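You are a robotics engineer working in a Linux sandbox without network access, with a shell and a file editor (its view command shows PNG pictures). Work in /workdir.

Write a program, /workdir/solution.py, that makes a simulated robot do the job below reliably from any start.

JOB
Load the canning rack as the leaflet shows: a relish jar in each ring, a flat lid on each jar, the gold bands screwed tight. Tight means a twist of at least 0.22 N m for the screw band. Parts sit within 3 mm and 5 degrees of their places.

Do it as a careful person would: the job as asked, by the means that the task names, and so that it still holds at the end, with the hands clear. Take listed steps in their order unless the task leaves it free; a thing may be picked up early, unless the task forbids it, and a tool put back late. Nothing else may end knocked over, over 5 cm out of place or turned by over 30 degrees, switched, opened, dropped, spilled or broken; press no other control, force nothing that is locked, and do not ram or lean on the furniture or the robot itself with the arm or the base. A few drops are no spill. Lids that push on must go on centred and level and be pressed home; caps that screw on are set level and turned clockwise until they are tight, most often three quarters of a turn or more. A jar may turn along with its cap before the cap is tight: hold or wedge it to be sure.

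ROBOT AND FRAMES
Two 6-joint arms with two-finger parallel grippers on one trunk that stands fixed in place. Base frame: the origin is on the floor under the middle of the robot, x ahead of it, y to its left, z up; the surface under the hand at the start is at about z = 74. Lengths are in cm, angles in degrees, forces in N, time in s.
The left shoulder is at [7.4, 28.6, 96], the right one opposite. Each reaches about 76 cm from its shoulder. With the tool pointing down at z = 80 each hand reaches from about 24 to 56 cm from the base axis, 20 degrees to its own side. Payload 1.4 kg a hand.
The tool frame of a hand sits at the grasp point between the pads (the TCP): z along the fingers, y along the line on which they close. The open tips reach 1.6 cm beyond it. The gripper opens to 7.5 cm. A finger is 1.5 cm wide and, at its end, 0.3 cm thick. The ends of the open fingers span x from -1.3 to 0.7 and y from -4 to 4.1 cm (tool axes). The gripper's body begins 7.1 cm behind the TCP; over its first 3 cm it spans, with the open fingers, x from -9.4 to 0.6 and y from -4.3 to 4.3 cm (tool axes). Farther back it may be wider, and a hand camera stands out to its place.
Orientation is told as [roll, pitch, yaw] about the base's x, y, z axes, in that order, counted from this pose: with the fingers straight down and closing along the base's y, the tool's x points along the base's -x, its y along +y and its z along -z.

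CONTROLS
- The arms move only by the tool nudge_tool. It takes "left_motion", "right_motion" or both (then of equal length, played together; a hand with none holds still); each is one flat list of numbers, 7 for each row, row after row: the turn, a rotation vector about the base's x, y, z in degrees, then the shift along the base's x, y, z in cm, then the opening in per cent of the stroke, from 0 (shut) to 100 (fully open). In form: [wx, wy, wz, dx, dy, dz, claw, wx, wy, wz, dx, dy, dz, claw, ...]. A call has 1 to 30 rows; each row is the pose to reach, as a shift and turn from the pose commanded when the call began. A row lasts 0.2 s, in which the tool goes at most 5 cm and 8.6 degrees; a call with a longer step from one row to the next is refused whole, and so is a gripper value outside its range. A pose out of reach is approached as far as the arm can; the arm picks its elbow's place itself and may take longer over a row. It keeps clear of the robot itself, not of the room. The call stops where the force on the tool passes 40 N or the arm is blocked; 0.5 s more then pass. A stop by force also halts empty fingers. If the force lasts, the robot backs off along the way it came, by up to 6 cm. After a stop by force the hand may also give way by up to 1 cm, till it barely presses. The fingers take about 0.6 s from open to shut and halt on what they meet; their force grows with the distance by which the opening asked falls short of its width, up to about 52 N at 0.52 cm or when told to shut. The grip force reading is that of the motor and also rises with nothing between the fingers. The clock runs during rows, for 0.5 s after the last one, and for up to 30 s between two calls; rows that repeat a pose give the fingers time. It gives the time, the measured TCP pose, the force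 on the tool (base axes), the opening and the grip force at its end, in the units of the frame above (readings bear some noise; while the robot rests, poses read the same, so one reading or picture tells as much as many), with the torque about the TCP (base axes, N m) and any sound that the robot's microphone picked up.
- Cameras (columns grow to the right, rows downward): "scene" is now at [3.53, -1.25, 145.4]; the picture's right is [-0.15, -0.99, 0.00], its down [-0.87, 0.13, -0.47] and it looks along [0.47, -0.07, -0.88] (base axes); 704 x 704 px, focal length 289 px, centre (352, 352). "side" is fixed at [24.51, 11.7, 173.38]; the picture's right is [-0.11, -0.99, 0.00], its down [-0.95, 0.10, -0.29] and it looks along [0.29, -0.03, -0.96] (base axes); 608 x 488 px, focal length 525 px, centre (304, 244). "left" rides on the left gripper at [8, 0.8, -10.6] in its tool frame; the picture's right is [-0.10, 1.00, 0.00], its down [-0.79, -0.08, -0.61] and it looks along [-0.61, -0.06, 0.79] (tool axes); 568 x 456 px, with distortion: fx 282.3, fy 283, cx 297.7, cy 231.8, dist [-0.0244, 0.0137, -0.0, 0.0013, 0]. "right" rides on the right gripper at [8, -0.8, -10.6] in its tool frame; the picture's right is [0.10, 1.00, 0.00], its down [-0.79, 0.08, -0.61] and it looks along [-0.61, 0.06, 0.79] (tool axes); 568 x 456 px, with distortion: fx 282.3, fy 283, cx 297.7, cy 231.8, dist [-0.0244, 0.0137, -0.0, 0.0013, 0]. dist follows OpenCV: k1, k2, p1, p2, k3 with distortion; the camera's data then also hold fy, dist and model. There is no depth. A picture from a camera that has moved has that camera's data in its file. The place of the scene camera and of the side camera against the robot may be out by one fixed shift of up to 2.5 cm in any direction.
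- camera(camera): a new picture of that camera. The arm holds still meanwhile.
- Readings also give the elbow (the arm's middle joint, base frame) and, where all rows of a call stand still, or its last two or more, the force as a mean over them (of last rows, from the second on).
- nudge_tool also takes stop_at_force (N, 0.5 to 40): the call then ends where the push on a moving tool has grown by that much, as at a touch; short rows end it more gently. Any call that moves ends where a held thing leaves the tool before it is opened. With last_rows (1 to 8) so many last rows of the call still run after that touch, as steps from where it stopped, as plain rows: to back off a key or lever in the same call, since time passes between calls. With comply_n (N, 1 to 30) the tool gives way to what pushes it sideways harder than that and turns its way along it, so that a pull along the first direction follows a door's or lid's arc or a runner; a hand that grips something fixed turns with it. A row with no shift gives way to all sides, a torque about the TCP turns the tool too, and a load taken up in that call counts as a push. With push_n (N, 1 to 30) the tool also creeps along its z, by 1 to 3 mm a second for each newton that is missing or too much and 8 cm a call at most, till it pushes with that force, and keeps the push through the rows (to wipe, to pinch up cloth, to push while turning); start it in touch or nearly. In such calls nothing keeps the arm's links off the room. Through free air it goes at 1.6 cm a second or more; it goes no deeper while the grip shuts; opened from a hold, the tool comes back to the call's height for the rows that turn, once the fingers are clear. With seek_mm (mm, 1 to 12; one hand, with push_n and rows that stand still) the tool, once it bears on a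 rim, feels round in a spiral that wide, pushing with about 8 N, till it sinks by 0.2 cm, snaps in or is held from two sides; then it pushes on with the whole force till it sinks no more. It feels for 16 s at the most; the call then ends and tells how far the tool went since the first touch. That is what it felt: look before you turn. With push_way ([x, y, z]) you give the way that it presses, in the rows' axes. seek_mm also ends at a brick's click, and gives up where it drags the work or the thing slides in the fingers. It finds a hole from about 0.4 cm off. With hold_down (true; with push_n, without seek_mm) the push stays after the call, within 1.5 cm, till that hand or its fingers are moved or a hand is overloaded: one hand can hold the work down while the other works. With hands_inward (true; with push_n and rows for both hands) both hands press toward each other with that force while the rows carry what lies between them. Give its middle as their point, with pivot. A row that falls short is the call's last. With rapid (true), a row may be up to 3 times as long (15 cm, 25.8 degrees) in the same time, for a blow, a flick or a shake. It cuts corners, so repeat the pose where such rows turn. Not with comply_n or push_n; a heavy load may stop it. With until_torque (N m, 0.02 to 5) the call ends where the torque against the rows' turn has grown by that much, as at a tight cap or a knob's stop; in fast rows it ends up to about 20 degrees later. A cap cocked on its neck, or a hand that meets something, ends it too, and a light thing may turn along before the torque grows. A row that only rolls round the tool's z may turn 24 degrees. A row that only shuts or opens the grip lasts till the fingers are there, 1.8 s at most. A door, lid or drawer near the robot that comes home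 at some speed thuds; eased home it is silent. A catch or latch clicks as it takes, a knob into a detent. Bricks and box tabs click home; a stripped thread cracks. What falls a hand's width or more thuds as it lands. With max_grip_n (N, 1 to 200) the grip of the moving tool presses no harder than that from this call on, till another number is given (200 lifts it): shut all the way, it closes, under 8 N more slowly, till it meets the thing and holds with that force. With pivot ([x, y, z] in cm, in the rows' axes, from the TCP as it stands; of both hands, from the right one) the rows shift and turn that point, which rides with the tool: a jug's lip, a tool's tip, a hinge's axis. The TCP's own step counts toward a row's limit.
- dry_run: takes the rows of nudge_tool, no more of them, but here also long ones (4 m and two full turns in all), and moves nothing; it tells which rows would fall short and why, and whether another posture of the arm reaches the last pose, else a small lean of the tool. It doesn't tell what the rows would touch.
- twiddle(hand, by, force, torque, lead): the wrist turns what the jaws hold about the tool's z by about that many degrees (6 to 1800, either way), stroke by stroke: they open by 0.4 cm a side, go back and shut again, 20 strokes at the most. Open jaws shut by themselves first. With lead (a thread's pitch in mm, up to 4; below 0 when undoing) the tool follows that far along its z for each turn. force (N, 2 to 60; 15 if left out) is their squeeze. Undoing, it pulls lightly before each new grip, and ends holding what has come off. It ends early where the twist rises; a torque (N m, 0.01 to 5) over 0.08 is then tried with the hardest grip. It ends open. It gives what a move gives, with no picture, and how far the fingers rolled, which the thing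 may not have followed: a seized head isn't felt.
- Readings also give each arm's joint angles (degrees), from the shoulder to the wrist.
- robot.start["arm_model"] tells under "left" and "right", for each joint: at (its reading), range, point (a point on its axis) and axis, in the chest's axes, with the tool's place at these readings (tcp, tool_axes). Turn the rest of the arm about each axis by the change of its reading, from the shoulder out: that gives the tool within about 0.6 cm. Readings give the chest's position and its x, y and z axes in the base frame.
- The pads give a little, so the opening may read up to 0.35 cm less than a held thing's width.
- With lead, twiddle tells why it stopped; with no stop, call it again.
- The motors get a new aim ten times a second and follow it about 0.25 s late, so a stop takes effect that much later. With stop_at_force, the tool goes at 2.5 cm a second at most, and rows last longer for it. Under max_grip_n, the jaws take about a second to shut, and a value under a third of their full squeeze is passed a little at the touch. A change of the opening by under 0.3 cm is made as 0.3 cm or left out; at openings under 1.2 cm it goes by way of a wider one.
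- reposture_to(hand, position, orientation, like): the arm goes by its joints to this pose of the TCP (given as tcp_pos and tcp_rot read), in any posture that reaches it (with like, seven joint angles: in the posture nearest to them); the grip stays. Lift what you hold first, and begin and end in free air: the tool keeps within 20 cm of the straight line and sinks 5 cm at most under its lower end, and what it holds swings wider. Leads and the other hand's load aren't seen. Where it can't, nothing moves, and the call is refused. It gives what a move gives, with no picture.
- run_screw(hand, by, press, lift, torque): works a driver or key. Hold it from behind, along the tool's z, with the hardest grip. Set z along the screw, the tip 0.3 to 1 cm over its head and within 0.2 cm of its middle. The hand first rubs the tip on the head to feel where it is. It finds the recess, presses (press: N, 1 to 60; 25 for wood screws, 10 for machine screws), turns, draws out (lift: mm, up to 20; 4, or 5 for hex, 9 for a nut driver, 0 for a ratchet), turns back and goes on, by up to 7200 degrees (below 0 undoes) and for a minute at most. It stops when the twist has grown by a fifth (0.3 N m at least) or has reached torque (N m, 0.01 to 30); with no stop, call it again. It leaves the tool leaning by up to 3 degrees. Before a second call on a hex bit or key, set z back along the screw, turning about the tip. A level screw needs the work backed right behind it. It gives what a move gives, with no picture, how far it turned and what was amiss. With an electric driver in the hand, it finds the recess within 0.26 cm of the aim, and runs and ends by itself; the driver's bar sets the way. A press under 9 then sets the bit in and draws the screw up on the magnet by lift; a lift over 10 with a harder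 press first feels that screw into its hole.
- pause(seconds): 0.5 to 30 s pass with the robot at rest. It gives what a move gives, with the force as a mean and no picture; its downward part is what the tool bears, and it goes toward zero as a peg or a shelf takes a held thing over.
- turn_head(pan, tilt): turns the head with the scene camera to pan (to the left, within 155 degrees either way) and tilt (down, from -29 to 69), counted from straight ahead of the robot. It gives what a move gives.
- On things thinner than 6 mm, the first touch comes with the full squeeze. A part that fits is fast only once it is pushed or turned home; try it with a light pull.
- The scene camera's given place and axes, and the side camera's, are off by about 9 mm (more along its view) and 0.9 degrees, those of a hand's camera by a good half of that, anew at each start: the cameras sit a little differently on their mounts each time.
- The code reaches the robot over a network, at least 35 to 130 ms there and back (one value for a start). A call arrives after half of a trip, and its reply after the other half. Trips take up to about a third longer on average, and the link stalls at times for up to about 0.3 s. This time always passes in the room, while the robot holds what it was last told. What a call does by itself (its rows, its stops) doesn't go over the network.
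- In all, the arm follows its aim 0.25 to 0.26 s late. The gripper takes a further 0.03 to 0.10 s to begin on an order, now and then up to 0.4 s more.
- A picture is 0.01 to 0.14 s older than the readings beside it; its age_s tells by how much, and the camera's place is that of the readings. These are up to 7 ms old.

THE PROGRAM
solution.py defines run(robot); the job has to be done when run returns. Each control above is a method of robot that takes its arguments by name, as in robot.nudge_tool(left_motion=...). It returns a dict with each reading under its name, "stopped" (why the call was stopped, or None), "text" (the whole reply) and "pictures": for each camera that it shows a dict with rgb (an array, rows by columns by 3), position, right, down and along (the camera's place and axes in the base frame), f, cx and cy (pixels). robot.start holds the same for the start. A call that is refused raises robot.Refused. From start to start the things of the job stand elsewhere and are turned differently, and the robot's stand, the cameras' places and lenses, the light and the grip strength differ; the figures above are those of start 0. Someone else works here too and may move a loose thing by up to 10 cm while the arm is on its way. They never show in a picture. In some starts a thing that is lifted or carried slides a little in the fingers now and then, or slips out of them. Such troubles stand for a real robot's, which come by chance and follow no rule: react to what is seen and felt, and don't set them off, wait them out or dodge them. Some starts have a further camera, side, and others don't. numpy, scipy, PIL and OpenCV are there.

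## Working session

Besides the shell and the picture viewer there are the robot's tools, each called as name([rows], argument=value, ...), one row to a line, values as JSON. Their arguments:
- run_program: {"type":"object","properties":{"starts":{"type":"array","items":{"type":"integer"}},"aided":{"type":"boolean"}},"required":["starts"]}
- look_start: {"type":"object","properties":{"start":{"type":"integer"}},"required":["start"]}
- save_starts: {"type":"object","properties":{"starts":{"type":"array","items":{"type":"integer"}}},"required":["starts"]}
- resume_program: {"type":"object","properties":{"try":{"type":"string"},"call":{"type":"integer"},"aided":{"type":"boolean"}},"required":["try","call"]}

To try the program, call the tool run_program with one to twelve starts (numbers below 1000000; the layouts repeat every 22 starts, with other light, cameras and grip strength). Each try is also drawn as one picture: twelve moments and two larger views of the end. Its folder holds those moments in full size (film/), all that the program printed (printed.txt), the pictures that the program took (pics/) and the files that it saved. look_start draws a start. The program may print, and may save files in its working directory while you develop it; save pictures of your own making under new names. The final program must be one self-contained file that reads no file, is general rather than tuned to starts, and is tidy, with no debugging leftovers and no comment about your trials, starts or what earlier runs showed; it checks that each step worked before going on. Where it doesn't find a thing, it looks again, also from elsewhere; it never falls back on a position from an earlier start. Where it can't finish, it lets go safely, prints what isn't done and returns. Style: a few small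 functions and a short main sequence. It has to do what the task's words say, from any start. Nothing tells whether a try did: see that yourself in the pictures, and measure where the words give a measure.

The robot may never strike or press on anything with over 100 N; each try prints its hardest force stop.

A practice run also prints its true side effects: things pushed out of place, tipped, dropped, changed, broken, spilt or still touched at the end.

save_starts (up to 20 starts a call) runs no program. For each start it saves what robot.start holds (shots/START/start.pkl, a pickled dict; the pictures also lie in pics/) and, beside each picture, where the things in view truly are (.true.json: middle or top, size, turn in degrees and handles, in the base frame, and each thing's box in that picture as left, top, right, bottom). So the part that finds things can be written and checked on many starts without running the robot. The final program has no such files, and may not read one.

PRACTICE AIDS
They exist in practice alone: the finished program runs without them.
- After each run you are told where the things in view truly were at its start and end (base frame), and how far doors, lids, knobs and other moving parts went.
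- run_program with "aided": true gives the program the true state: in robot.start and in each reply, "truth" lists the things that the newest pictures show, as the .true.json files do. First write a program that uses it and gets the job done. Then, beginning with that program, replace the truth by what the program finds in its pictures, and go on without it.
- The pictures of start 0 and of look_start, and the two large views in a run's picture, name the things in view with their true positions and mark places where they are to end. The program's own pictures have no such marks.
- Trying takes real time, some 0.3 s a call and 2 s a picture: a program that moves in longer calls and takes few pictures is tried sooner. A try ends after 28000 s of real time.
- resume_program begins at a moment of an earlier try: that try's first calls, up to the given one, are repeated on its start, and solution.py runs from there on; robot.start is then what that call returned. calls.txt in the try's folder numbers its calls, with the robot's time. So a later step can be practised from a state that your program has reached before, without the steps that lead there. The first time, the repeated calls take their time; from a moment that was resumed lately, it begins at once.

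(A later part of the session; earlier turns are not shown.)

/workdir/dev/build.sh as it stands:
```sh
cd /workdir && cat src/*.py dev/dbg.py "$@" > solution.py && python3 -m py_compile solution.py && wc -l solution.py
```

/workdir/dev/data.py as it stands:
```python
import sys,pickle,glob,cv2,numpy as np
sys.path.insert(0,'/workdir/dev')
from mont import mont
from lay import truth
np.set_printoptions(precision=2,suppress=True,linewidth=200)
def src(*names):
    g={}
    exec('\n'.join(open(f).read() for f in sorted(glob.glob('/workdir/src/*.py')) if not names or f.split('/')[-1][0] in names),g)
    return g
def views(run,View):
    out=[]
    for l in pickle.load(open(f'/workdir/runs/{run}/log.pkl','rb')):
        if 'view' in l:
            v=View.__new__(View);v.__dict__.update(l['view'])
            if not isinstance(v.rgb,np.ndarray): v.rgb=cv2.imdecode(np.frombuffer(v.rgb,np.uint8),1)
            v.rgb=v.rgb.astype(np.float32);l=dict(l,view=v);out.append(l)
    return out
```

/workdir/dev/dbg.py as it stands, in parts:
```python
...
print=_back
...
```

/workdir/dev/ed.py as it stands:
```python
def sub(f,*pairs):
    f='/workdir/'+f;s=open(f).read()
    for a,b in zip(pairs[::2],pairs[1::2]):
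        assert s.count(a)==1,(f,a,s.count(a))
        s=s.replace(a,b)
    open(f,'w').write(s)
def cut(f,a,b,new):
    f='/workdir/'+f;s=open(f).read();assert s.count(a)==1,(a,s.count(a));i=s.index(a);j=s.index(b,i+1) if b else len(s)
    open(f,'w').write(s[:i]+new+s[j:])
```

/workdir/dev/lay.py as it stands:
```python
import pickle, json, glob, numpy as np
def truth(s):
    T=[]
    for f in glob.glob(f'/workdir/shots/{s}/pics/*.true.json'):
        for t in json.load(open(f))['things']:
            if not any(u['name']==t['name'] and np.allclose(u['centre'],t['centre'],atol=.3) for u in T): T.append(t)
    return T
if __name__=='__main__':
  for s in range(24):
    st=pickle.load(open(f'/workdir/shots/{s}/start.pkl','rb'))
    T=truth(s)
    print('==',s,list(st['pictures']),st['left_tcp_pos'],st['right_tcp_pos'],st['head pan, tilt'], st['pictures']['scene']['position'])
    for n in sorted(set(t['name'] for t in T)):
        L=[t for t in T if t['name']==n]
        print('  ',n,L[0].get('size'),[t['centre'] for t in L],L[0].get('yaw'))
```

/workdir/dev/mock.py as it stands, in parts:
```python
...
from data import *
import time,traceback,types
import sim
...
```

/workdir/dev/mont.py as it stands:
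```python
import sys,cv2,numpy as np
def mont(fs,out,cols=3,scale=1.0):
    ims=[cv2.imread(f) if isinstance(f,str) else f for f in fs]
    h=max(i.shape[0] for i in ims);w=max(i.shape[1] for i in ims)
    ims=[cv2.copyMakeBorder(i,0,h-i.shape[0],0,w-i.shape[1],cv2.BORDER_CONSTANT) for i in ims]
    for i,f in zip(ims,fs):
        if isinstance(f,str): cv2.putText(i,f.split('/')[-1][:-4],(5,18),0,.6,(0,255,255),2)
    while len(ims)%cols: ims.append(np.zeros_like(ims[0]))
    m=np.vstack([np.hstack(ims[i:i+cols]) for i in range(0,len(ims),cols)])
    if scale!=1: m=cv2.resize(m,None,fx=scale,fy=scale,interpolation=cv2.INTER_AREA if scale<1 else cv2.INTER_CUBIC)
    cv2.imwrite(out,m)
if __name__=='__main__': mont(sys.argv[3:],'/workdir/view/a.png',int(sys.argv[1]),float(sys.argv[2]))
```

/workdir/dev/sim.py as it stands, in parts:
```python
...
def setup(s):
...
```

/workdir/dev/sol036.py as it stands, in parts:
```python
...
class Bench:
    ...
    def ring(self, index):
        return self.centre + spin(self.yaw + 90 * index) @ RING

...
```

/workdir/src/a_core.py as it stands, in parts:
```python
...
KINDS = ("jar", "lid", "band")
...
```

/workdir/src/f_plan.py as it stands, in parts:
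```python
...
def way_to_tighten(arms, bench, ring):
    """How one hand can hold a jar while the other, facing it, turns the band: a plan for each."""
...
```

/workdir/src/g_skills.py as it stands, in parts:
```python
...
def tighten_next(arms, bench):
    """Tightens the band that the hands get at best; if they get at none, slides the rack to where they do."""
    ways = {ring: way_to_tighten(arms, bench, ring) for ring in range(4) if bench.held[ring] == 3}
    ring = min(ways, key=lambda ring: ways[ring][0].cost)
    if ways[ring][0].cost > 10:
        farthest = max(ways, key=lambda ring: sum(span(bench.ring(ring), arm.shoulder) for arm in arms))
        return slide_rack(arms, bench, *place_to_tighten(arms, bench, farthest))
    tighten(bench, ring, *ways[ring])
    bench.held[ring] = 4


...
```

```bash
cd /workdir; cat src/e_bench.py src/f_plan.py
```

```text
# ---------------------------------------------------------------- what stands where

def depth_in_hull(points):
    """For each cell of the table, how far it lies inside the hull of the points; below zero outside."""
    hull = np.zeros(CELLS.shape[:2], np.uint8)
    cv2.fillConvexPoly(hull, cv2.convexHull(np.round(points - CELLS[0, 0])[:, 1::-1].astype(np.int32)), 1)
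    return distance_transform_edt(hull) - distance_transform_edt(hull == 0)


class Bench:
    """The rack, how far each ring has got (0 empty to 4 tight), the loose parts and the room for the hands."""

    def __init__(self, view, centre, yaw=0.0):
        self.centre, self.yaw, self.home = centre, yaw, (centre, yaw)
        self.held, self.focus = [0, 0, 0, 0], None
        self.loose = {kind: [] for kind in KINDS}
        self.pegs, self.ghosts, self.seen = [], [], list(centre + circle(12) * 9)
        self.wood, self.paper, self.standing = read_table(view, centre)
        self.map_room()

    def ring(self, index):
        return self.centre + spin(self.yaw + 90 * index) @ RING

    def handle(self, end):
        return self.centre + spin(self.yaw + end) @ [11.25, 0, 0]

    def moved(self, centre, yaw):
        other = copy.copy(self)
        other.centre, other.yaw = centre, yaw
        return other

    def about(self):
        return sum(self.loose.values(), self.pegs)

    def wanted(self, kind):
        return sum(stage <= KINDS.index(kind) for stage in self.held)

    def sight(self, view):
        """Takes the rack's pose from a hand's picture, if that shows enough of the plate."""
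        seen = sight_rack(view, self.centre, self.yaw)
        if seen:
            frame = view.axes @ seen[1].T
            self.centre, self.yaw = view.point - frame @ seen[0], heading_of(frame)
        return seen

    def map_room(self):
        """For each cell, how much free table lies round it, and how much room a hand has above it."""
        self.seen += self.about()
        wood, robot = list(CELLS[self.wood]), [(x, y, 0) for x in (0, 32) for y in (42, -42)]
        self.table = np.minimum(depth_in_hull(self.seen + wood), distance_transform_edt(~self.paper) - 20 * self.paper)
        self.room = np.minimum(np.maximum(depth_in_hull(wood + robot) - 1.2, 5.3 + depth_in_hull(self.seen + robot)),
                               distance_transform_edt(~self.standing))

    def posts(self, skip=None):
        """Upright cylinders (x, y, radius, top) around all that stands about, but for the part at skip."""
        parts = [(*foot[:2], SIZE[kind][0], foot[2] + SIZE[kind][1]) for kind in KINDS for foot in self.loose[kind]]
        parts += [(*self.ring(i)[:2], 2.95, PLATE + 7.7 + 0.15 * stage) for i, stage in enumerate(self.held) if stage]
        parts = [part for part in parts if skip is None or np.hypot(*(skip[:2] - part[:2])) > 2]
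        handles = [self.handle(end) + spin(self.yaw) @ (0, y, 0) for end in (0, 180) for y in (-1.8, -0.6, 0.6, 1.8)]
        return np.array(parts + [(*self.centre[:2], 11, PLATE + 0.2)]
                        + [(*self.ring(i)[:2], 3.5, PLATE + 2.9) for i in range(4)]
                        + [(*point[:2], 0.7, PLATE + 4.5) for point in handles]
                        + [(*peg[:2], *size) for peg in self.pegs + self.loose["lid"] if peg[2] > PEG - 1
                           for size in ((5, TABLE + 1.3), (1.5, PEG))])

    def gaps(self, points, axes, balls, skip=None):
        """For each pose and ball: its distance beside and above each post, and its distance to the room's bounds."""
        centres = points[:, None] + balls[:, :3] @ np.swapaxes(axes, -1, -2)
        x, y, radius, top = self.posts(skip).T
        beside = np.hypot(centres[..., :1] - x, centres[..., 1:2] - y) - radius
        room = map_coordinates(self.room, np.moveaxis(centres - CELLS[0, 0], -1, 0)[:2], order=1)
        return beside, centres[..., 2:] - top, np.minimum(room, np.where(balls[:, 3], centres[..., 2] - TABLE, 9))

    def clearance(self, points, axes, claw, skip=None):
        """How far the hand stays from everything at each pose."""
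        balls = hand_balls(claw)
        beside, above, room = self.gaps(points, axes, balls, skip)
        gap = np.where((beside > 0) & (above > 0), np.hypot(beside, above), np.maximum(beside, above)).min(-1)
        return (np.minimum(gap, room) - balls[:, 3]).min(1)

    def nearest_free(self, arm, point, axes):
        """The place nearest to point, on its level, that the hand can take with these axes."""
        points = grid(point, 36, 1.5)
        points = points[arm.reaches(points, np.broadcast_to(axes, (len(points), 3, 3))) > 1.5]
        for place in points[np.argsort(np.linalg.norm(points - point, axis=1))]:
            if self.clearance(place[None], axes, 100)[0] > 1.2:
                return place
        raise Trouble("no room for the hand")


def travel(arm, bench, point, axes, **options):
    """Takes the hand to a pose: up, across no higher than needed to clear everything, and down."""
    start, start_axes = arm.goal
    headings = [arm.bearing(p) + wrap(heading_of(a @ DOWN) - arm.bearing(p)) for p, a in (arm.goal, (point, axes))]
    shares = np.linspace(0, 1, int(max(np.linalg.norm(point - start) / 1.5, abs(headings[1] - headings[0]) / 8)) + 2)
    leans = Rotation.from_matrix([spin(-headings[0]) @ start_axes, spin(-headings[1]) @ axes])
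    turns = spin(np.interp(shares, [0, 1], headings)) @ Slerp([0, 1], leans)(shares).as_matrix()
    points = start + np.outer(shares, point - start)
    balls = hand_balls(arm.claw or 80)
    if arm.load:
        kind, foot, plan = arm.load
        balls = np.vstack([balls, np.c_[foot + circle(12) * SIZE[kind][0] @ aim(0, plan.pitch), np.zeros(12)]])
    beside, above, _ = bench.gaps(points, turns, balls)
    ledge = (points[:, None] + balls[:, :3] @ turns.transpose(0, 2, 1))[..., ::2] - LEDGE
    beside, above = np.dstack([beside, ledge[..., 0]]), np.dstack([above, ledge[..., 1]])
    lifts = np.where(beside < balls[:, 3:] + 1.5, balls[:, 3:] + 2.2 - above, 0).max((1, 2))
    apart = np.maximum(abs(np.subtract.outer(*[np.arange(len(shares))] * 2)) - 1, 0)
    points[:, 2] = np.maximum(points[:, 2], np.where(lifts > 0, points[:, 2] + lifts - 1.5 * apart, 0).max(1))
    arm.trim = np.zeros(6)
    arm.follow([*zip(points, turns), (point, axes)], **{"speed": 10 if arm.load else 18, **options})


# ---------------------------------------------------------------- choosing grips

Grip = collections.namedtuple("Grip", "pad height claw force width")
Plan = collections.namedtuple("Plan", "cost arm grip pitch heading")
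BODY = Grip((-0.2, 0, 0.7), 4.7, 100, 200, 5.82)
NECK = Grip((-0.2, 0, 1.3), 7.15, 96, 200, 5.3)
LID = Grip((0.25, 0, 1.25), 0.15, 84, 16, 5.05)
RIM = Grip((0.1, 0, 1.0), 0.1, 100, 5, 5.25)
BAND = Grip((0.2, 0, 1.1), 0.8, 94, 36, 5.7)
HOLD = Grip((-0.38, 0, 1.58), 4.55, 94, 200, 5.82)
TURN = Grip((-0.3, 0, 1.45), 7.7, 92, 200, 5.7)
HANDLE = Grip((-0.6, 0, -0.2), 4.3, 45, 200, 0.3)
GRIPS = {"jar": (BODY, NECK), "lid": (LID,), "band": (BAND,)}
SEAT = {"jar": 0, "lid": 7.65, "band": 6.7}
PITCHES = np.array([0, 4, 8, 14, 20, 25, 30, 35, 40, 45, 49, 53, 58, 63, 68, 72, 75])
SWINGS = np.arange(-100, 101, 10)
FACING_PITCHES = ((63, 52), (61, 54), (65, 48), (58, 55))
STAND_OFF = 4.5


def hand_at(foot, grip, axes):
    return foot + UP * grip.height - axes @ grip.pad


def hidden(camera, foot):
    """Whether the robot's ledge hides a part from a camera."""
    share = (LEDGE[0] - camera[..., 0]) / np.maximum(foot[0] - 2.5 - camera[..., 0], 0.1)
    return (share > 0) & (camera[..., 2] + share * (foot[2] - camera[..., 2]) < LEDGE[1])


def efforts(arm, bench, foot, grip, headings, pitch, drop=0):
    """For each heading, how awkward it is to hold a part there; infinite where the hand cannot."""
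    axes = aim(headings, pitch)
    points = hand_at(foot, grip, axes)
    before = points - axes[..., 2] * STAND_OFF
    spare = np.min([arm.reaches(stop, axes) for stop in (points, before, points + UP * drop)], axis=0)
    gap = np.zeros(len(points))
    if spare.max() > 0:
        gaps = [bench.clearance(stop[spare > 0], axes[spare > 0], grip.claw, foot) for stop in (points, before)]
        gap[spare > 0] = np.minimum(*gaps)
    cost = 0.012 * abs(wrap(headings - arm.bearing(foot))) + 0.05 * abs(pitch - 20) + 2 * hidden(before + axes @ arm.mount, foot)
    return np.where(gap > 0.3, cost + 5 * np.maximum(1.5 - gap, 0) + 0.7 * np.maximum(2.5 - spare, 0), np.inf)


def ways_to_hold(arms, bench, foot, grips):
    """The easiest heading for each arm, grip and pitch that can hold a part at foot."""
    plans = {}
    for arm, grip, pitch in itertools.product(arms, grips, PITCHES):
        costs = efforts(arm, bench, foot, grip, arm.bearing(foot) + SWINGS, pitch) + 4 * (grip is NECK)
        if np.isfinite(costs.min()):
            plans[arm, grip, pitch] = Plan(costs.min(), arm, grip, pitch, arm.bearing(foot) + SWINGS[np.argmin(costs)])
    return plans


def stroke(arm, bench, foot, pitch):
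    """The headings, clockwise, of the longest stroke by which this arm can turn about the top of a jar."""
    headings = arm.bearing(foot) + np.arange(90, -91, -5)
    costs = efforts(arm, bench, foot, BAND, headings, pitch)
    runs = [[heading for heading, _ in run] for good, run in
            itertools.groupby(zip(headings, costs), lambda pair: np.isfinite(pair[1])) if good]
    return max(runs, key=len, default=[])


def hover(kind, pitch):
    """How high a part is held over its place for the camera to see both."""
    return 5 if kind == "jar" else np.interp(pitch, [0, 20, 35], [11, 7, 5])


def ways_to_seat(arms, bench, kind, ring):
    """For each arm and pitch, how to bring a part to a ring; lids and bands come at the start of a stroke."""
    foot, grip, plans = bench.ring(ring) + UP * SEAT[kind], GRIPS[kind][0], {}
    for arm, pitch in itertools.product(arms, PITCHES[PITCHES <= 45]):
        headings = arm.bearing(foot) + SWINGS if kind == "jar" else np.array(stroke(arm, bench, foot, pitch))
        if len(headings) > 6:
            costs = efforts(arm, bench, foot, grip, headings, pitch, hover(kind, pitch))
            costs += 0 if kind == "jar" else 500 / (headings - headings[-1] + 1)
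            if np.isfinite(costs.min()):
                plans[arm, grip, pitch] = Plan(costs.min(), arm, grip, pitch, headings[np.argmin(costs)])
    return plans


def cheapest(plans):
    return min(plans, key=lambda plan: plan.cost, default=Plan(np.inf, *[None] * 4))


def easiest_pair(picks, seats):
    """The cost, pick and seating of the easiest way that keeps one grip for both."""
    pairs = [(picks[key].cost + seats[key].cost, picks[key], seats[key]) for key in picks if key in seats]
    return min(pairs, key=lambda pair: pair[0], default=(np.inf, cheapest(picks.values()), None))


def next_move(arms, bench, kind):
    """A loose part, how to pick it up and the ring it is for, hardest ring first."""
    picks = [ways_to_hold(arms, bench, foot, GRIPS[kind]) for foot in bench.loose[kind]]
    seats = {ring: ways_to_seat(arms, bench, kind, ring) for ring in range(4) if bench.held[ring] == KINDS.index(kind)}
    for ring in sorted(seats, key=lambda ring: -cheapest(seats[ring].values()).cost):
        pairs = [easiest_pair(plans, seats[ring]) for plans in picks]
        index = np.argmin([pair[0] for pair in pairs])
        if pairs[index][2]:
            return index, pairs[index][1], ring
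    index = np.argmin([cheapest(plans.values()).cost for plans in picks])
    if not picks[index]:
        raise Trouble(f"no hand can get at a {kind}")
    return index, cheapest(picks[index].values()), ring


def plan_for(arm, bench, kind, foot, ring):
    """How this arm picks a part up and seats it; no seating if the part has to be brought nearer first."""
    picks = ways_to_hold([arm], bench, foot, GRIPS[kind])
    if not picks:
        raise Trouble(f"the {arm.name} hand cannot get at the {kind}")
    return easiest_pair(picks, ways_to_seat([arm], bench, kind, ring))[1:]


def free_spot(bench, kind, pick):
    """A clear place on the table, within easy reach, where the hand can set down what it holds, and its heading."""
    spots = CELLS[::3, ::3][bench.table[::3, ::3] > 6]
    posts = bench.posts()
    spots = spots[(span(spots[:, None], posts[:, :3]) - posts[:, 2]).min(1) > SIZE[kind][0] + 1.5]
    spots = spots[span(spots, pick.arm.goal[0]) < 30]
    ways = []
    for spot in spots:
        headings = pick.arm.bearing(spot) + SWINGS[5:-5]
        costs = efforts(pick.arm, bench, spot, pick.grip, headings, pick.pitch)
        away = abs(span(spot, pick.arm.shoulder) - 52) + 0.3 * span(spot, pick.arm.goal[0])
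        ways.append((costs.min() + 0.3 * away, spot, headings[np.argmin(costs)]))
    cost, spot, heading = min(ways, key=lambda way: way[0], default=(np.inf, None, None))
    if np.isinf(cost):
        raise Trouble(f"no free place for the {kind}")
    return spot, heading


def way_to_tighten(arms, bench, ring):
    """How one hand can hold a jar while the other, facing it, turns the band: a plan for each."""
    foot, ways = bench.ring(ring), []
    for (holder, turner), (low, high) in itertools.product((arms, arms[::-1]), FACING_PITCHES):
        headings = -90 * holder.side + np.arange(-72, 73, 6)
        costs = efforts(holder, bench, foot, HOLD, headings, low) + np.max(
            [efforts(turner, bench, foot, TURN, headings + 180 + turn, high) for turn in (6, -6)], 0)
        best = np.argmin(costs)
        ways.append((Plan(costs[best], holder, HOLD, low, headings[best]), Plan(0, turner, TURN, high, headings[best] + 180)))
    return min(ways, key=lambda way: way[0].cost)


def place_to_tighten(arms, bench, ring):
    """The nearest pose of the rack at which both hands get at this ring with ease."""
    spots = CELLS[::2, ::2][(bench.table[::2, ::2] > 11) | (span(CELLS[::2, ::2], bench.centre) < 1.5)]
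    spots = [spot + UP * (PLATE - TABLE) for spot in spots if all(span(spot, part) > 16.5 for part in bench.about())]
    moves = itertools.product(spots, range(-165, 181, 15))
    for spot, turn in sorted(moves, key=lambda move: span(move[0], bench.centre) + 0.1 * abs(move[1])):
        moved = bench.moved(spot, bench.yaw + turn)
        near, far = sorted(span(moved.ring(ring), arm.shoulder) for arm in arms)
        if near + far < 117 and far < 68 and way_to_tighten(arms, moved, ring)[0].cost < 8:
            return spot, moved.yaw
    raise Trouble("no place where both hands reach the jar")


def route_to(bench, centre, yaw):
    """The bench at each step of sliding the rack to a pose, round what stands about."""
    turn = wrap(yaw - bench.yaw)
    shares = np.linspace(0, 1, int(max(span(centre, bench.centre) / 2, abs(turn) / 8)) + 2)
    points = bench.centre + np.outer(shares, centre - bench.centre) * [1, 1, 0]
    for part in bench.about() * 8:
        points[1:-1] += (points[1:-1] - part) * [1, 1, 0] * np.maximum(17 / span(points[1:-1], part) - 1, 0)[:, None]
    return [bench.moved(point, bench.yaw + share * turn) for point, share in zip(points, shares)]


def way_to_slide(arms, route):
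    """The grip on a handle that takes the rack farthest along a route: its plan, the handle and the stretch done."""
    ways = []
    for arm, end, facing, pitch in itertools.product(arms, (0, 180), (90, 270), (0, 10, 20, 33)):
        costs = [efforts(arm, stop, stop.handle(end), HANDLE, np.array([stop.yaw + end + facing]), pitch)[0] for stop in route]
        steps = np.argmax(np.r_[np.isinf(costs), True])
        if steps > 1:
            ways.append((Plan(max(costs[:steps]) - 10 * steps, arm, HANDLE, pitch, route[0].yaw + end + facing), end, route[:steps]))
    if not ways:
        raise Trouble("no hand can slide the rack")
    return min(ways, key=lambda way: way[0].cost)
```

```bash
cd /workdir; cat src/b_vision.py; cat dev/dbg.py
```

```text
# ---------------------------------------------------------------- finding the parts

# Stretches of each outline: where, radius, height, and whether the kind's colour lies inside (1) or outside (-1).
OUTLINES = {
    "jar": [("far", 2.16, 6.6, 1), ("sides", 2.61, (1.5, 5), 1), ("near", 2.6, 0.75, 0.4), ("far", 2.48, 7.8, 0),
            ("near", 2.16, 6.62, 0), ("near", 2.25, 7.77, 0), ("sides", 2.95, (0.5, 5.5), 0), ("near", 2.92, 0.2, 0)],
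    "body": [("sides", 2.6, (0.8, 5.5), 1), ("near", 2.57, 0.77, 0.4), ("sides", 2.94, (0.5, 3), 0),
             ("sides", 2.95, (3, 5.6), 0), ("near", 2.2, 6.6, 0), ("near", 2.96, 5.64, 0), ("near", 2.92, 0.12, 0)],
    "lid": [("far", 2.56, 0.3, 1), ("near", 2.56, 0.2, 1), ("far", 2.09, 0.33, 0), ("far", 1.95, 0.14, 0)],
    "band": [("far", 2.83, 1.38, 1), ("near", 2.93, 0, 1), ("near", 2.1, 1.38, -1), ("far", 2.07, 1.38, 0),
             ("near", 2.88, 1.35, 0), ("sides", 2.08, 1.38, 0)],
    "closed": [("sides", 2.6, (0.8, 5.5), 1), ("near", 2.57, 0.77, 0.4), ("sides", 2.94, (0.5, 3), 0),
               ("sides", 2.95, (3, 5.6), 0), ("near", 2.96, 5.64, 0), ("near", 2.92, 0.12, 0), ("near", 2.9, 6.7, 0),
               ("near", 2.84, 8.08, 0), ("sides", 2.88, (6.8, 8), 0)],
    "rack": [("far", 10.95, 0, 1), ("near", 10.95, 0, 1)]}
COLOUR = {"jar": 0, "body": 0, "closed": 0, "band": 1, "lid": 2, "rack": 2}
LEAST = {"jar": 0.38, "band": 0.33, "lid": 0.55, "rack": 0.42}
SHOWN = {"jar": 0.3, "band": 0.45, "lid": 0.46}
SHARP = {"jar": 0.25, "body": 0.25, "closed": 0.25, "band": 0.35, "lid": 0.35}


def colour_marks(logs):
    """Per pixel, how much it looks like relish, like gold and like bare metal or paper."""
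    red, green, blue = logs
    bright = np.percentile(red, 90)
    lit = (red > bright - 0.7) & (red < 5.54)
    tint = green - 0.61 * red - 0.39 * blue
    tint -= np.median(tint[lit])
    warmth = red - blue - min(np.percentile((red - blue)[lit], 3), 0.25)
    gold = np.clip(tint / 0.22, 0, 1) * np.clip((red - green - 0.12) / 0.12, 0, 1)
    relish = np.clip(abs(tint) / 0.15, 0, 1) * np.clip(1 - 2 * gold * (warmth > 1), 0, 1)
    shine = cv2.morphologyEx(blue, cv2.MORPH_CLOSE, np.ones((5, 5))) - bright
    pale = np.clip((0.36 - warmth) / 0.2, 0, 1) * np.clip((shine + 0.9) / 0.35, 0, 1)
    return np.dstack([relish, gold, pale]).astype(np.float32)


def edge_marks(logs):
    """Per pixel, how much an edge stands out from its surroundings, with twice the angle of its normal."""
    tones = np.dstack([logs[1], 1.5 * (logs[0] - logs[2])])
    slopes = (cv2.Sobel(tones, -1, 1, 0) + 1j * cv2.Sobel(tones, -1, 0, 1)) / 8
    size = np.linalg.norm(slopes, axis=2) + 1e-6
    edges = (slopes ** 2).sum(2) / size / (0.4 * size + cv2.GaussianBlur(size, (0, 0), 2.5) + 0.012)
    return np.dstack([edges.real, edges.imag]).astype(np.float32)


def astride(view, stretch, centres, reach):
    """Pixels just inside and just outside one stretch of an outline, stood at each centre."""
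    part, radius, height, _ = stretch
    step, toward = np.linspace(-1, 1, 20), view.point - centres
    tangent = np.arccos(np.minimum(radius / span(view.point, centres), 0.9))[:, None]
    angle = {"near": 1.4 * step, "far": np.pi + 1.55 * step, "sides": tangent * np.sign(step)}[part]
    angle = np.arctan2(toward[:, 1:2], toward[:, :1]) + angle
    outward = np.stack([np.cos(angle), np.sin(angle), 0 * angle], axis=-1)
    points = centres[:, None] + outward * radius + UP * np.interp(abs(step), [0, 1], np.broadcast_to(height, 2))[:, None]
    normal = np.cross(UP if part == "sides" else np.cross(UP, outward), points - view.point)
    normal *= np.sign((normal * outward).sum(-1, keepdims=True)) / np.linalg.norm(normal, axis=-1, keepdims=True)
    return view.project(points - reach * normal), view.project(points + reach * normal)


def presence(view, kind, centres):
    """How fully the colour of a kind fills its outline and stops there."""
    colour, total = np.ascontiguousarray(view.marks[..., COLOUR[kind]]), 0
    for stretch in OUTLINES[kind]:
        if stretch[3]:
            inner, outer = astride(view, stretch, centres, np.sign(stretch[3]) * (0.9 if kind == "rack" else 0.45))
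            fill = lookup(colour, inner) - (1.7 if COLOUR[kind] == 2 else 1) * lookup(colour, outer)
            total += abs(stretch[3]) * np.nan_to_num(fill).mean(1)
    return total / sum(abs(stretch[3]) for stretch in OUTLINES[kind])


def match(view, kind, centres, blur=0):
    """How well the edges of the picture run along the outline of a kind."""
    edges, total = cv2.GaussianBlur(view.edges, (0, 0), blur) if blur else view.edges, 0
    for stretch in OUTLINES[kind]:
        inner, outer = astride(view, stretch, centres, 0.01)
        normal = (outer - inner) @ [1, 1j]
        total += np.nan_to_num((lookup(edges, inner / 2 + outer / 2) @ [1, -1j] * (normal / abs(normal)) ** 2).real).mean(1)
    return total / len(OUTLINES[kind])


def grid(centre, radius, step, axes=np.eye(3)):
    offsets = np.mgrid[-radius:radius + 1e-6:step, -radius:radius + 1e-6:step, 0:1].reshape(3, -1).T
    return centre + offsets[np.linalg.norm(offsets, axis=1) < radius + 1e-6] @ axes


def likeness(view, kind, centres):
    """A forgiving score for a kind standing at each centre."""
    return match(view, kind, centres, 1.3) + 0.5 * presence(view, kind, centres)


def polish(view, kind, best, guess, spread):
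    """Climbs from best to where the outline matches most sharply, without straying far from guess."""
    ray = (best - view.point) / np.linalg.norm(best - view.point)
    across = np.cross(ray, UP) / np.linalg.norm(ray[:2])
    steps = np.mgrid[-2:3, -2:3, -2:3].reshape(3, -1).T @ [3 * ray, across, np.cross(ray, across)]
    for step, blur in ((0.08, 1), (0.05, 0.7), (0.03, 0), (0.02, 0)):
        centres = best + steps * step
        scores = match(view, kind, centres, blur) - 0.01 * (((centres - guess) / spread) ** 2).sum(1)
        weights = np.exp((scores - scores.max()) / 0.005)
        best = weights @ centres / weights.sum()
    return best, scores.max()


def fit(view, kind, guess, radius, doubt=0.3):
    """The foot of a part within radius of guess, whose height is in doubt by so much, and how clearly it shows."""
    centres, found = grid(guess, radius, 0.15), []
    scores = likeness(view, kind, centres)
    for _ in range(4):
        best = centres[np.argmax(scores)]
        scores[span(centres, best) < 0.35] = -1
        found.append(polish(view, kind, best, guess, [radius, radius, doubt]))
    return max(found, key=lambda pair: pair[1])


def uncovered(view, mouth):
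    """Whether the relish shows in the mouth of a jar."""
    return np.nanmean(view.sample(view.marks, grid(mouth, 1.7, 0.2))[:, 0]) > 0.25


def blank(view, foot, radius, height):
    """Takes the pixels of an upright cylinder out of the view's marks."""
    outline = view.project(foot + np.vstack([circle(16) * radius + UP * z for z in (0, height)]))
    for marks in (view.marks, view.edges):
        cv2.fillConvexPoly(marks, cv2.convexHull(outline.astype(np.int32)), (0, 0, 0))


def spot(view, kind, centres, count):
    """Up to count places where a kind shows, clearest first; each is blanked once it is found."""
    found, centres, judge = [], centres[view.shows(centres)], likeness if kind == "lid" else presence
    while len(found) < count and len(centres):
        scores = np.concatenate([judge(view, kind, some) for some in np.array_split(centres, len(centres) // 4000 + 1)])
        if scores.max() < LEAST[kind]:
            break
        best = centres[np.argmax(scores)]
        found.append(best if kind == "rack" else fit(view, kind, best, 0.8, 0.03)[0])
        blank(view, best, SIZE[kind][0], min(SIZE[kind][1], 6))
        centres = centres[(scores > LEAST[kind] / 2) & (span(centres, best) > 4.5)]
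    return found


def read_table(view, centre):
    """Cells of the table that show wood, paper, and paper that stands up; the rack at centre tells what white is."""
    red, _, blue = np.log(cv2.GaussianBlur(view.rgb, (0, 0), 1) + 8).transpose(2, 0, 1)
    warmth = view.sample(red - blue, CELLS) - np.percentile(view.sample(red - blue, grid(centre, 9, 0.5)), 30)
    away = span(CELLS, centre)
    brown = warmth > 0.78 * np.nanpercentile(warmth[abs(away - 15) < 2], 70)
    white = (warmth < 0.23) & (view.sample(red, CELLS) > np.percentile(red, 90) - 0.8)
    white &= (away > 13) & (CELLS[..., 0] > LEDGE[0] + 4)
    wood, paper, standing = np.zeros((3, *away.shape), np.uint8)
    for mask in (brown, white):
        solid = cv2.morphologyEx(mask.astype(np.uint8), cv2.MORPH_OPEN, np.ones((3, 3)))
        for contour in cv2.findContours(solid, cv2.RETR_EXTERNAL, cv2.CHAIN_APPROX_NONE)[0]:
            if cv2.contourArea(contour) > 300:
                upright = mask is white and CELLS[contour[:, 0, 1], 0, 0].max() > 85
                cv2.fillPoly(standing if upright else paper if mask is white else wood, [contour], 1)
                if upright:
                    cv2.fillConvexPoly(standing, cv2.convexHull(contour), 1)
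    return wood > 0, paper + standing > 0, standing > 0


import pickle, traceback, sys, time
np.set_printoptions(precision=2,suppress=True,linewidth=200)
_f=open('out.txt','w');LOG=[];TRUTH=[];CLOCK=[0,0];KNOWN={};STATE={}
NAMES={'jar':'relish jar','lid':'flat lid','band':'screw band','rack':'canning rack'}
def log(*a): _print(f'{CLOCK[1]}',*a,file=_f,flush=True)
_print=print
class Spy:
    def __init__(s,robot): s.r=robot;s.start=robot.start;s.Refused=robot.Refused
    def __getattr__(s,n):
        def call(**k):
            r=getattr(s.r,n)(**k);CLOCK[1]+=1
            if 'time_s' in r: CLOCK[0]=r['time_s']
            if 'truth' in r and r['truth']: TRUTH[:]=r['truth']
            extra=[l for l in r['text'].split('\n') if l and not l.startswith(('left_','right_','time_s','chest','head','stops so far')) and 'joints allow' not in l and not('leant on' in l and STATE.update(leant=STATE.get('leant',0)+1)or STATE.get('leant',0)>4 and 'leant on' in l)]
            if n=='nudge_tool' and (r['stopped'] or extra): log('   !!',r['stopped'],*extra)
            return r
        return call
def keep(view,tag,**kw):
    d={k:v for k,v in view.__dict__.items() if k not in('marks','rgb','logs','edges')};d['rgb']=cv2.imencode('.png',view.rgb.astype(np.uint8))[1].tobytes()
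    view.index=len(LOG);LOG.append(dict(tag=tag,view=d,truth=list(TRUTH),call=CLOCK[1],fits=[],**kw))
def dump():
    if sys.exc_info()[0]: traceback.print_exc(file=_f)
    pickle.dump(LOG,open('log.pkl','wb'));pickle.dump(STATE.get('lags'),open('lags.pkl','wb'))
def true_of(kind,p,T=None):
    T=[t for t in (TRUTH if T is None else T) if t['name']==NAMES[kind]]
    if not T: return None
    t=dict(min(T,key=lambda t:np.linalg.norm(np.array(t['centre'])-UP*SIZE[kind][1]/2-p)));t['foot']=np.array(t['centre'])-UP*({'jar':3.9,'lid':.15,'band':.7,'rack':1.8}[kind]);return t
def ps(p): return f'{p.arm.name[0]}{"N" if p.grip is NECK else ""} p{p.pitch} h{p.heading:.0f} c{p.cost:.1f}' if p else None
def stack(ring):
    b=STATE['bench'];r=true_of('rack',UP);o=''
    if not r: return 'no rack'
    y=b.yaw+wrap(r['yaw']-b.yaw,90);c=r['foot']+spin(y+90*ring)@RING;base=c
    for k in KINDS:
        t=true_of(k,c+UP*SEAT[k])
        if t and span(t['foot'],c)<4: o+=f" {k} {t['foot']-base*[1,1,0]-UP*(PLATE+SEAT[k])} y{t['yaw']:.0f} t{t['tilt']}";base=t['foot'] if k=='jar' else base
    return o+f" rack {r['foot'][:2]} {r['yaw']:.0f}"
def hook(name,before=None,after=None,cls=None):
    f=getattr(cls,name) if cls else globals()[name]
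    def g(*a,**k):
        if before: before(*a,**k)
        r=f(*a,**k)
        if after: after(r,*a,**k)
        return r
    setattr(cls,name,g) if cls else globals().__setitem__(name,g)
def caller2(): return [f.name for f in traceback.extract_stack() if f.name not in('g','caller2','_fit','<genexpr>','refit')][-1]
def caller():
    return '/'.join([f.name for f in traceback.extract_stack() if f.name not in('g','caller','<lambda>','look','look_down','run','<listcomp>','<module>','load_next')][-1:])
hook('look',after=lambda v,a:keep(v,caller(),arm=a.name,load=a.load and a.load[:2],rack=STATE.get('bench') and (STATE['bench'].centre,STATE['bench'].yaw,list(STATE['bench'].held))),cls=Arm)
hook('look',after=lambda v,a:keep(v,'scene'),cls=Head)
def _fit(r,view,kind,guess,radius,doubt=.3):
    if hasattr(view,'index'): LOG[view.index]['fits'].append((kind,guess,radius,doubt,*r))
    if (doubt!=.03 or radius!=.8):
        t=true_of(kind.replace('body','jar').replace('closed','jar'),r[0]);caller2()!='find_load' and log(f'   fit#{view.index} {kind} moved {r[0]-guess} s{r[1]:.2f}',(f"err {r[0]-t['foot']} t{t['tilt']}" if t else ''))
hook('fit',after=_fit)
def _sight(r,b,v):
    t=true_of('rack',UP);'bench' in STATE and log(f'   sight#{v.index}',bool(r),(f"err {b.centre-t['foot']} {wrap(b.yaw-t['yaw'],180):.1f}" if t else ''))
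hook('sight',after=_sight,cls=Bench)
def _note(r,v,b,c):
    o='';STATE['notes']=STATE.get('notes',0)+1
    if STATE['notes']>MAX_NOTES: raise SystemError('too many looks')
    for k in KINDS:
        for f in r[k]:
            t=true_of(k,f);o+=f' {k[0]}({f[0]:.0f},{f[1]:.0f})'+(f"{span(f,t['foot']):.1f}" if t else '?')
    log(f' note#{v.index}',o,[len(b.loose[k]) for k in KINDS])
hook('note_parts',after=_note)
hook('calibrate',after=lambda r,arms,c:log('cal',r[0],round(r[1]),r[2],*[a.mount for a in arms]))
def _prep(b,h,arms):
    STATE.update(bench=b,head=h,arms=arms);t=true_of('rack',UP);log('bench',b.centre,round(b.yaw),'head',h.error,t and (t['foot'],t['yaw']))
hook('prepare',after=_prep)
hook('next_move',after=lambda r,arms,b,k:log('NEXT',k,b.loose[k][r[0]],ps(r[1]),'ring',r[2]))
hook('plan_for',after=lambda r,*a:log(' plan',ps(r[0]),'->',ps(r[1])))
hook('shut',after=lambda r,a,g:log(f'   shut w{a.width} trim{a.trim[:3]}'))
hook('bring_over',after=lambda r,a,b,ring,ax:(STATE.update(ring=ring),log('   over: held',a.load[1],'target-ring',r-b.ring(ring))))
hook('lower',after=lambda r,a,f,g:a.load[0]=='jar' and log('   low',stack(STATE['ring'])))
for n in('seat_jar','seat_lid','seat_band'): hook(n,after=lambda r,a,b,ring,p:log(' SEATED',stack(ring)))
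hook('swing',after=lambda r,a,f,g,p,s,e,**k:s>e and (log(f'   step {s-e:.0f} w{rotvec(a.pose[1]@a.goal[1].T)[2]:.1f} tw{a.twist}') if g is TURN else log(f'   swing {s-e:.0f} miss {a.pose[0]-a.goal[0]} tw{a.twist}',stack(STATE['ring']))))
hook('tighten',before=lambda b,ring,h,t:(STATE.update(ring=ring),log('TIGHTEN',ring,ps(h),ps(t))),after=lambda r,b,ring,h,t:log(' TIGHT',stack(ring)))
hook('face_jar',after=lambda r,b,p,f:log('   faced',r-f))
hook('twist_band',after=lambda r,p,f:log('   stroke',r,stack(STATE['ring'])))
hook('feel_round',after=lambda x,a,r,p:log(f'   felt lag{lag(a):.2f} r{r} p{p:.1f}',stack(STATE['ring'])))
hook('uncovered',after=lambda r,v,m:log('   relish',np.nanmean(v.sample(v.marks,grid(m,1.7,.2))[:,0]).round(2)))
hook('way_to_slide',after=lambda r,arms,route:log('SLIDE',ps(r[0]),r[1],route[0].centre,round(route[0].yaw),'->',r[2][-1].centre,round(r[2][-1].yaw)))
hook('start_band',after=lambda r,a,f:log(f'   started lag{lag(a):.2f}',stack(STATE['ring'])))
hook('line_up',before=lambda a,f,g:log(f'   line_up lag{lag(a):.2f}'),after=lambda r,a,f,g:log('   lined',stack(STATE['ring'])))
def _rg(top): return int(np.argmin([span(top,STATE['bench'].ring(i)) for i in range(4)]))
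hook('shift_jar',before=lambda arms,b,t,s:log('CENTRE',_rg(t),s,stack(_rg(t))),after=lambda r,arms,b,t,s:log('  centred',stack(_rg(t))))
hook('view_rack',after=lambda v,a,b:log('  rings',b.held,*[np.array([likeness(v,k,grid(b.ring(i)+UP*SEAT[k],.8,.2)).max() for k in KINDS]) for i in range(4)]))
hook('recover',after=lambda r,h,a,b:log('RECOVERED',b.held))
hook('free_spot',after=lambda r,*a:log(' SETDOWN',*r))
def _follow(r,a,path,**k):
    m=a.pose[0]-a.goal[0];STATE.setdefault('lags',[]).append((a.name,a.load and a.load[0],a.goal[0],m,a.trim.copy(),k,a.reply[a.name+'_wrist_force']))
    if np.linalg.norm(m)>1.5: log('   lag',m,a.load and a.load[0],k)
hook('follow',after=_follow,cls=Arm)
def _back(*a):
    log('TROUBLE',sys.exc_info()[1],'@',[f.name for f in traceback.extract_tb(sys.exc_info()[2]) if f.name!='g'][1:]);STATE['n']=STATE.get('n',0)+1
    if STATE['n']>MAX_TROUBLE: raise SystemError('too much trouble') from None
print=_back
MAX_TROUBLE=5;MAX_NOTES=50;SAVED={}
def _save(*a):
    h,arms,b=STATE['head'],STATE['arms'],STATE['bench']
    SAVED[CLOCK[1]]=pickle.dumps((h.error,[{k:v for k,v in a.__dict__.items() if k not in('robot','reply','sightings','load')} for a in arms],b.__dict__));pickle.dump(SAVED,open('states.pkl','wb'));log('STEP',b.held)
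hook('load_next',before=_save);hook('centre_jars',before=_save);hook('tighten_next',before=_save)
_run=run
def run(robot):
    t0=time.time()
    try:
        robot=Spy(robot);_run(robot)
    except SystemError as e: log('GAVEUP',e)
    except Exception: traceback.print_exc(file=_f)
    finally:
        try:
            if 'head' in STATE:
                STATE['head'].look()
                for i in range(4): log('END',i,STATE['bench'].held[i],stack(i))
        finally: log('real',round(time.time()-t0));dump()
```

```bash
cd /workdir/dev; sed -i 's/^import time,traceback,types/import time,traceback,types,faulthandler,os\nif os.environ.get("HANG"): faulthandler.dump_traceback_later(int(os.environ["HANG"]),exit=True)/' mock.py; (HANG=100 timeout 200 python3 mock.py 1 > /tmp/m1.txt 2>&1 &  HANG=100 timeout 200 python3 mock.py 2 > /tmp/m2.txt 2>&1; wait); cut -c1-600 /tmp/m1.txt /tmp/m2.txt
```

```text
1 OK [4, 4, 4, 4] [3, 3, 3, 3] 819s 339 calls cpu 26 home 0  {}
2 OK [4, 4, 4, 4] [3, 3, 3, 3] 870s 383 calls cpu 24 home 0  {}
```

```bash
cd /workdir/dev; (HANG=150 timeout 200 python3 mock.py 8 > /tmp/m1.txt 2>&1 &  HANG=150 timeout 200 python3 mock.py 20 > /tmp/m2.txt 2>&1; wait); cut -c1-600 /tmp/m1.txt /tmp/m2.txt
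```

```text
Timeout (0:02:30)!
Thread 0x00007fd191f6e780 (most recent call first):
  File "<string>", line 79 in forward
  File "<string>", line 590 in reaches
  File "<string>", line 770 in efforts
  File "<string>", line 872 in way_to_tighten
  File "<string>", line 887 in place_to_tighten
  File "<string>", line 1361 in tighten_next
  File "<string>", line 1451 in work
  File "<string>", line 1469 in run
  File "/workdir/dev/mock.py", line 102 in <module>
Timeout (0:02:30)!
Thread 0x00007fb74e4ee780 (most recent call first):
  File "<string>", line 37 in rot
  File "<string>", line 79 in forward
  File "<string>", line 590 in reaches
  File "<string>", line 770 in efforts
  File "<string>", line 873 in way_to_tighten
  File "<string>", line 887 in place_to_tighten
  File "<string>", line 1252 in load_next
  File "<string>", line 1449 in work
  File "<string>", line 1469 in run
  File "/workdir/dev/mock.py", line 102 in <module>
```

```bash
cd /workdir/dev; cat sim.py | head -50; cat > t57.py <<'E'
from data import *
import sim
G=src();globals().update(G)
sim.Bench=Bench;sim.View=View;sim.Arm=Arm
for s in range(22):
    arms,b=sim.setup(s);b.held=[3]*4;b.pegs=[f for f in b.loose['lid']];b.loose={k:[] for k in KINDS}
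    o=''
    for i in range(4):
        h,t=way_to_tighten(arms,b,i);o+=f' | {b.ring(i)[:2].round(0)} c{h.cost:.1f} {h.arm.name[0]}{h.pitch} h{h.heading}'
    print(s,o)
E
timeout 300 python3 t57.py
```

```text
from data import *
import time
globals().update(src())
NAMES={'jar':'relish jar','lid':'flat lid','band':'screw band','rack':'canning rack'}
class Rob: pass
def bench_of(s,r):
    c=np.array([*r['centre'][:2],PLATE]);fs=sorted(glob.glob(f'/workdir/runs/*_start{s}/log.pkl'));fs=[f for f in fs if f.split('/')[-2]>='016']
    v=views(fs[0].split('/')[-2],View)[0]['view'] if fs else View(pickle.load(open(f'/workdir/shots/{s}/start.pkl','rb'))['pictures']['scene'])
    v.point=v.point+c-(lambda C:C[presence(v,'rack',C).argmax()])(grid(c,8,.5));b=Bench(v,c,r['yaw'])
    if not fs: b.paper[:]=b.standing[:]=False;b.paper[0,0]=b.standing[0,0]=True
    return b
def setup(s):
    r=Rob();r.start=pickle.load(open(f'/workdir/shots/{s}/start.pkl','rb'));arms=[Arm(r,'left'),Arm(r,'right')]
    T=truth(s)+(truth(s+22) if s<18 else []);r=[t for t in T if t['name']=='canning rack'][0];b=bench_of(s,r)
    for t in T:
        for k in KINDS:
            f=np.array(t['centre'])-UP*SIZE[k][1]/2
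            if t['name']==NAMES[k] and all(np.linalg.norm(f-g)>2 for g in b.loose[k]) and t['tilt']<10: b.loose[k].append(f)
        if t['name']=='canning rack': b.centre=np.array([*t['centre'][:2],PLATE]);b.yaw=t['yaw']
    b.pegs=list(b.loose['lid']);b.map_room()
    return arms,b
def ps(p): return f'{p.arm.name[0]}{"N" if p.grip is NECK else ""} p{p.pitch} h{p.heading:.0f} c{p.cost:.1f}'
if __name__=='__main__':
  for s in map(int,sys.argv[1:]):
    arms,b=setup(s);t0=time.time();print('==',s,[len(v) for v in b.loose.values()]);pegs=b.pegs;b.pegs=[]
    for kind in KINDS:
        out=''
        reaches = [min(span(b.ring(ring), arm.shoulder) for arm in arms) for ring in range(4)]
        if kind=='lid' and max(reaches)>58:
            try: p,end,R=way_to_slide(arms,route_to(b,*place_to_tighten(arms,b,np.argmax(reaches))));b=R[-1];out+=f'[{ps(p)} {R[0].centre[:2]} -> {b.centre[:2]},{b.yaw-R[0].yaw:.0f}] '
            except Trouble as e: out+=str(e)
        for _ in range(8):
            if not b.loose[kind]: break
            try:
                i,p,ring=next_move(arms,b,kind)
                f=b.loose[kind].pop(i);p,q=plan_for(p.arm,b,kind,f,ring)
                if kind=='lid': b.pegs.append(f)
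                if q is None:
                    p.arm.goal=f,None;spot,h=free_spot(b,kind,p);b.loose[kind].append(spot);out+=f'RELAY {ps(p)} {f[:2]}->{spot[:2]} | '
                else:
                    b.held[ring]+=1;out+=f'{ps(p)} > c{q.cost:.1f}'+(f" s{q.heading-stroke(p.arm,b,b.ring(ring)+UP*SEAT[kind],p.pitch)[-1]:.0f}" if kind!='jar' else '')+' | '
            except Trouble as e: out+=str(e).upper();b.loose[kind]=[];break
        b.held=[KINDS.index(kind)+1]*4
        print('  ',kind,out)
0  | [57. -6.] cinf l63 h-162 | [64.  0.] cinf l63 h-162 | [58.  7.] cinf l63 h-162 | [51.  1.] cinf l63 h-162
1  | [44.  7.] c8.4 r58 h84 | [44. 17.] c8.4 l58 h-84 | [34. 17.] c8.5 l61 h-78 | [34.  7.] c8.2 r58 h96
2  | [53. -2.] c8.5 r58 h90 | [53.  8.] c8.8 l61 h-96 | [44.  8.] c8.4 l58 h-96 | [44. -2.] c8.3 r58 h96
3  | [37. 36.] cinf l63 h-162 | [37. 46.] cinf l63 h-162 | [28. 46.] cinf l63 h-162 | [28. 36.] cinf l63 h-162
4  | [42.  6.] c8.3 r58 h84 | [42. 15.] c8.4 l58 h-84 | [33. 15.] c8.5 l61 h-78 | [33.  6.] c8.1 r58 h96
5  | [54. -9.] cinf l63 h-162 | [62. -3.] cinf l63 h-162 | [56.  5.] cinf l63 h-162 | [48. -1.] c9.2 l65 h-78
6  | [49. -8.] c11.7 r58 h78 | [54. -0.] c8.5 l58 h-96 | [46.  5.] c9.4 l58 h-108 | [41. -3.] c8.3 r58 h72
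7  | [43. 30.] cinf l63 h-162 | [43. 40.] cinf l63 h-162 | [34. 40.] cinf l63 h-162 | [34. 30.] c13.2 r65 h114
8  | [50. -2.] cinf l63 h-162 | [57.  5.] cinf l63 h-162 | [50. 12.] cinf l63 h-162 | [43.  5.] c8.7 l63 h-72
9  | [48. -1.] c8.4 r58 h84 | [48.  9.] c8.4 l58 h-84 | [38.  8.] c8.3 l58 h-96 | [38. -1.] c8.2 r58 h108
10  | [53. -3.] c16.1 r65 h102 | [61.  2.] cinf l63 h-162 | [55. 10.] cinf l63 h-162 | [48.  5.] c8.4 l58 h-78
11  | [51. -7.] cinf l63 h-162 | [57.  1.] cinf l63 h-162 | [50.  7.] cinf l63 h-162 | [44. -1.] c8.6 r58 h72
12  | [43. 11.] c14.2 l58 h-102 | [38.  3.] c8.2 r58 h78 | [46. -2.] c9.7 r65 h72 | [51.  6.] c8.5 l58 h-102
13  | [42. 12.] c8.4 l58 h-96 | [33. 13.] c8.2 l58 h-96 | [32.  3.] c8.1 r58 h108 | [42.  2.] c8.3 r58 h84
14  | [58.  1.] cinf l63 h-162 | [58. 10.] cinf l63 h-162 | [49. 10.] c8.4 l58 h-96 | [49.  1.] c8.4 r58 h96
15  | [38. -6.] c8.2 r58 h66 | [ 44. -13.] cinf l63 h-162 | [51. -6.] cinf l63 h-162 | [44.  1.] c14.7 l58 h-114
16  | [62. -4.] cinf l63 h-162 | [57.  4.] cinf l63 h-162 | [49. -1.] c8.4 l58 h-84 | [54. -9.] cinf l63 h-162
17  | [48. -6.] cinf l63 h-162 | [55.  1.] cinf l63 h-162 | [48.  8.] cinf l63 h-162 | [42.  1.] c9.0 l65 h-72
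18  | [55. 12.] c10.1 r65 h96 | [54. 22.] cinf l63 h-162 | [45. 21.] cinf l63 h-162 | [45. 12.] c8.4 r58 h96
19  | [ 48. -12.] cinf l63 h-162 | [55. -6.] cinf l63 h-162 | [48.  1.] cinf l63 h-162 | [41. -5.] c9.0 l65 h-72
20  | [56.  1.] cinf l63 h-162 | [62.  8.] cinf l63 h-162 | [56. 15.] cinf l63 h-162 | [49.  8.] cinf l63 h-162
21  | [36. 22.] c8.8 l58 h-78 | [27. 24.] cinf l63 h-162 | [25. 14.] c9.4 r58 h96 | [35. 13.] c8.2 r58 h90
```

```bash
cd /workdir/dev; python3 - <<'E'
from ed import *
sub('src/f_plan.py','way_to_tighten(arms, moved, ring)[0].cost < 8:','way_to_tighten(arms, moved, ring)[0].cost < 9:')
sub('src/g_skills.py','if ways[ring][0].cost > 10:','if ways[ring][0].cost > 11:')
E
(HANG=500 timeout 550 python3 mock.py 8 0 5 7 10 11 15 > /tmp/m1.txt 2>&1 &  HANG=500 timeout 550 python3 mock.py 20 16 17 18 19 21 14 > /tmp/m2.txt 2>&1; wait); cut -c1-400 /tmp/m1.txt /tmp/m2.txt
```

```text
8 OK [4, 4, 4, 4] [3, 3, 3, 3] 1008s 446 calls cpu 40 home 0 relay | slidel20(2,-15) | slidel20(0,-15) | slidel20(2,30) {}
0 OK [4, 4, 4, 4] [3, 3, 3, 3] 992s 432 calls cpu 41 home 0 relay | slidel20(11,-15) | slidel20(0,-15) | slidel20(11,30) {}
5 OK [4, 4, 4, 4] [3, 3, 3, 3] 958s 410 calls cpu 37 home 0 relay | slidel20(5,-45) | slidel20(5,45) {}
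7 OK [4, 4, 4, 4] [3, 3, 3, 3] 1045s 419 calls cpu 78 home 0 slidel0(2,-111) | slidel20(1,-39) | slidel0(1,95) | slidel20(1,55) | slidel20(0,-60) | slidel20(0,150) | slidel20(4,-90) {}
10 OK [4, 4, 4, 4] [3, 3, 3, 3] 998s 429 calls cpu 52 home 0 relay x2 | slidel20(4,-30) | slidel20(4,30) {}
11 OK [4, 4, 4, 4] [3, 3, 3, 3] 928s 394 calls cpu 49 home 3 relay | slider20(3,15) {'x': np.float64(-1.1)}
15 OK [4, 4, 4, 4] [3, 3, 3, 3] 980s 418 calls cpu 60 home 0 relay x2 | slider20(1,-15) | slider20(0,-15) | slider20(1,30) {}
20 OK [4, 4, 4, 4] [3, 3, 3, 3] 991s 426 calls cpu 48 home 0 relay | slidel20(6,-45) | relay | slidel20(0,75) | slidel20(6,-30) {'x': np.float64(-12.0)}
16 OK [4, 4, 4, 4] [3, 3, 3, 3] 1008s 438 calls cpu 44 home 0 relay x2 | slidel20(8,0) | slider20(0,-15) | slidel20(8,15) {}
17 OK [4, 4, 4, 4] [3, 3, 3, 3] 1027s 447 calls cpu 49 home 0 relay x2 | slidel20(0,-15) x2 | slidel20(0,30) {}
18 OK [4, 4, 4, 4] [3, 3, 3, 3] 984s 438 calls cpu 53 home 0 relay | slidel20(8,0) x2 {}
19 OK [4, 4, 4, 4] [3, 3, 3, 3] 904s 382 calls cpu 47 home 0 slidel20(0,-15) | slidel20(0,15) {}
21 OK [4, 4, 4, 4] [3, 3, 3, 3] 928s 380 calls cpu 56 home 0 relay | slidel20(3,15) | slidel20(3,-15) {}
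14 OK [4, 4, 4, 4] [3, 3, 3, 3] 972s 432 calls cpu 53 home 0 slidel20(3,0) x2 | slidel20(6,-0) {}
```

```bash
cd /workdir; python3 dev/lint.py; sh dev/build.sh; wc solution.py
```

```text
unused ['run']
Arm unused []
Bench unused []
View unused []
Head unused []
long [539, 904]
1582 solution.py
 1582  9402 78192 solution.py
```

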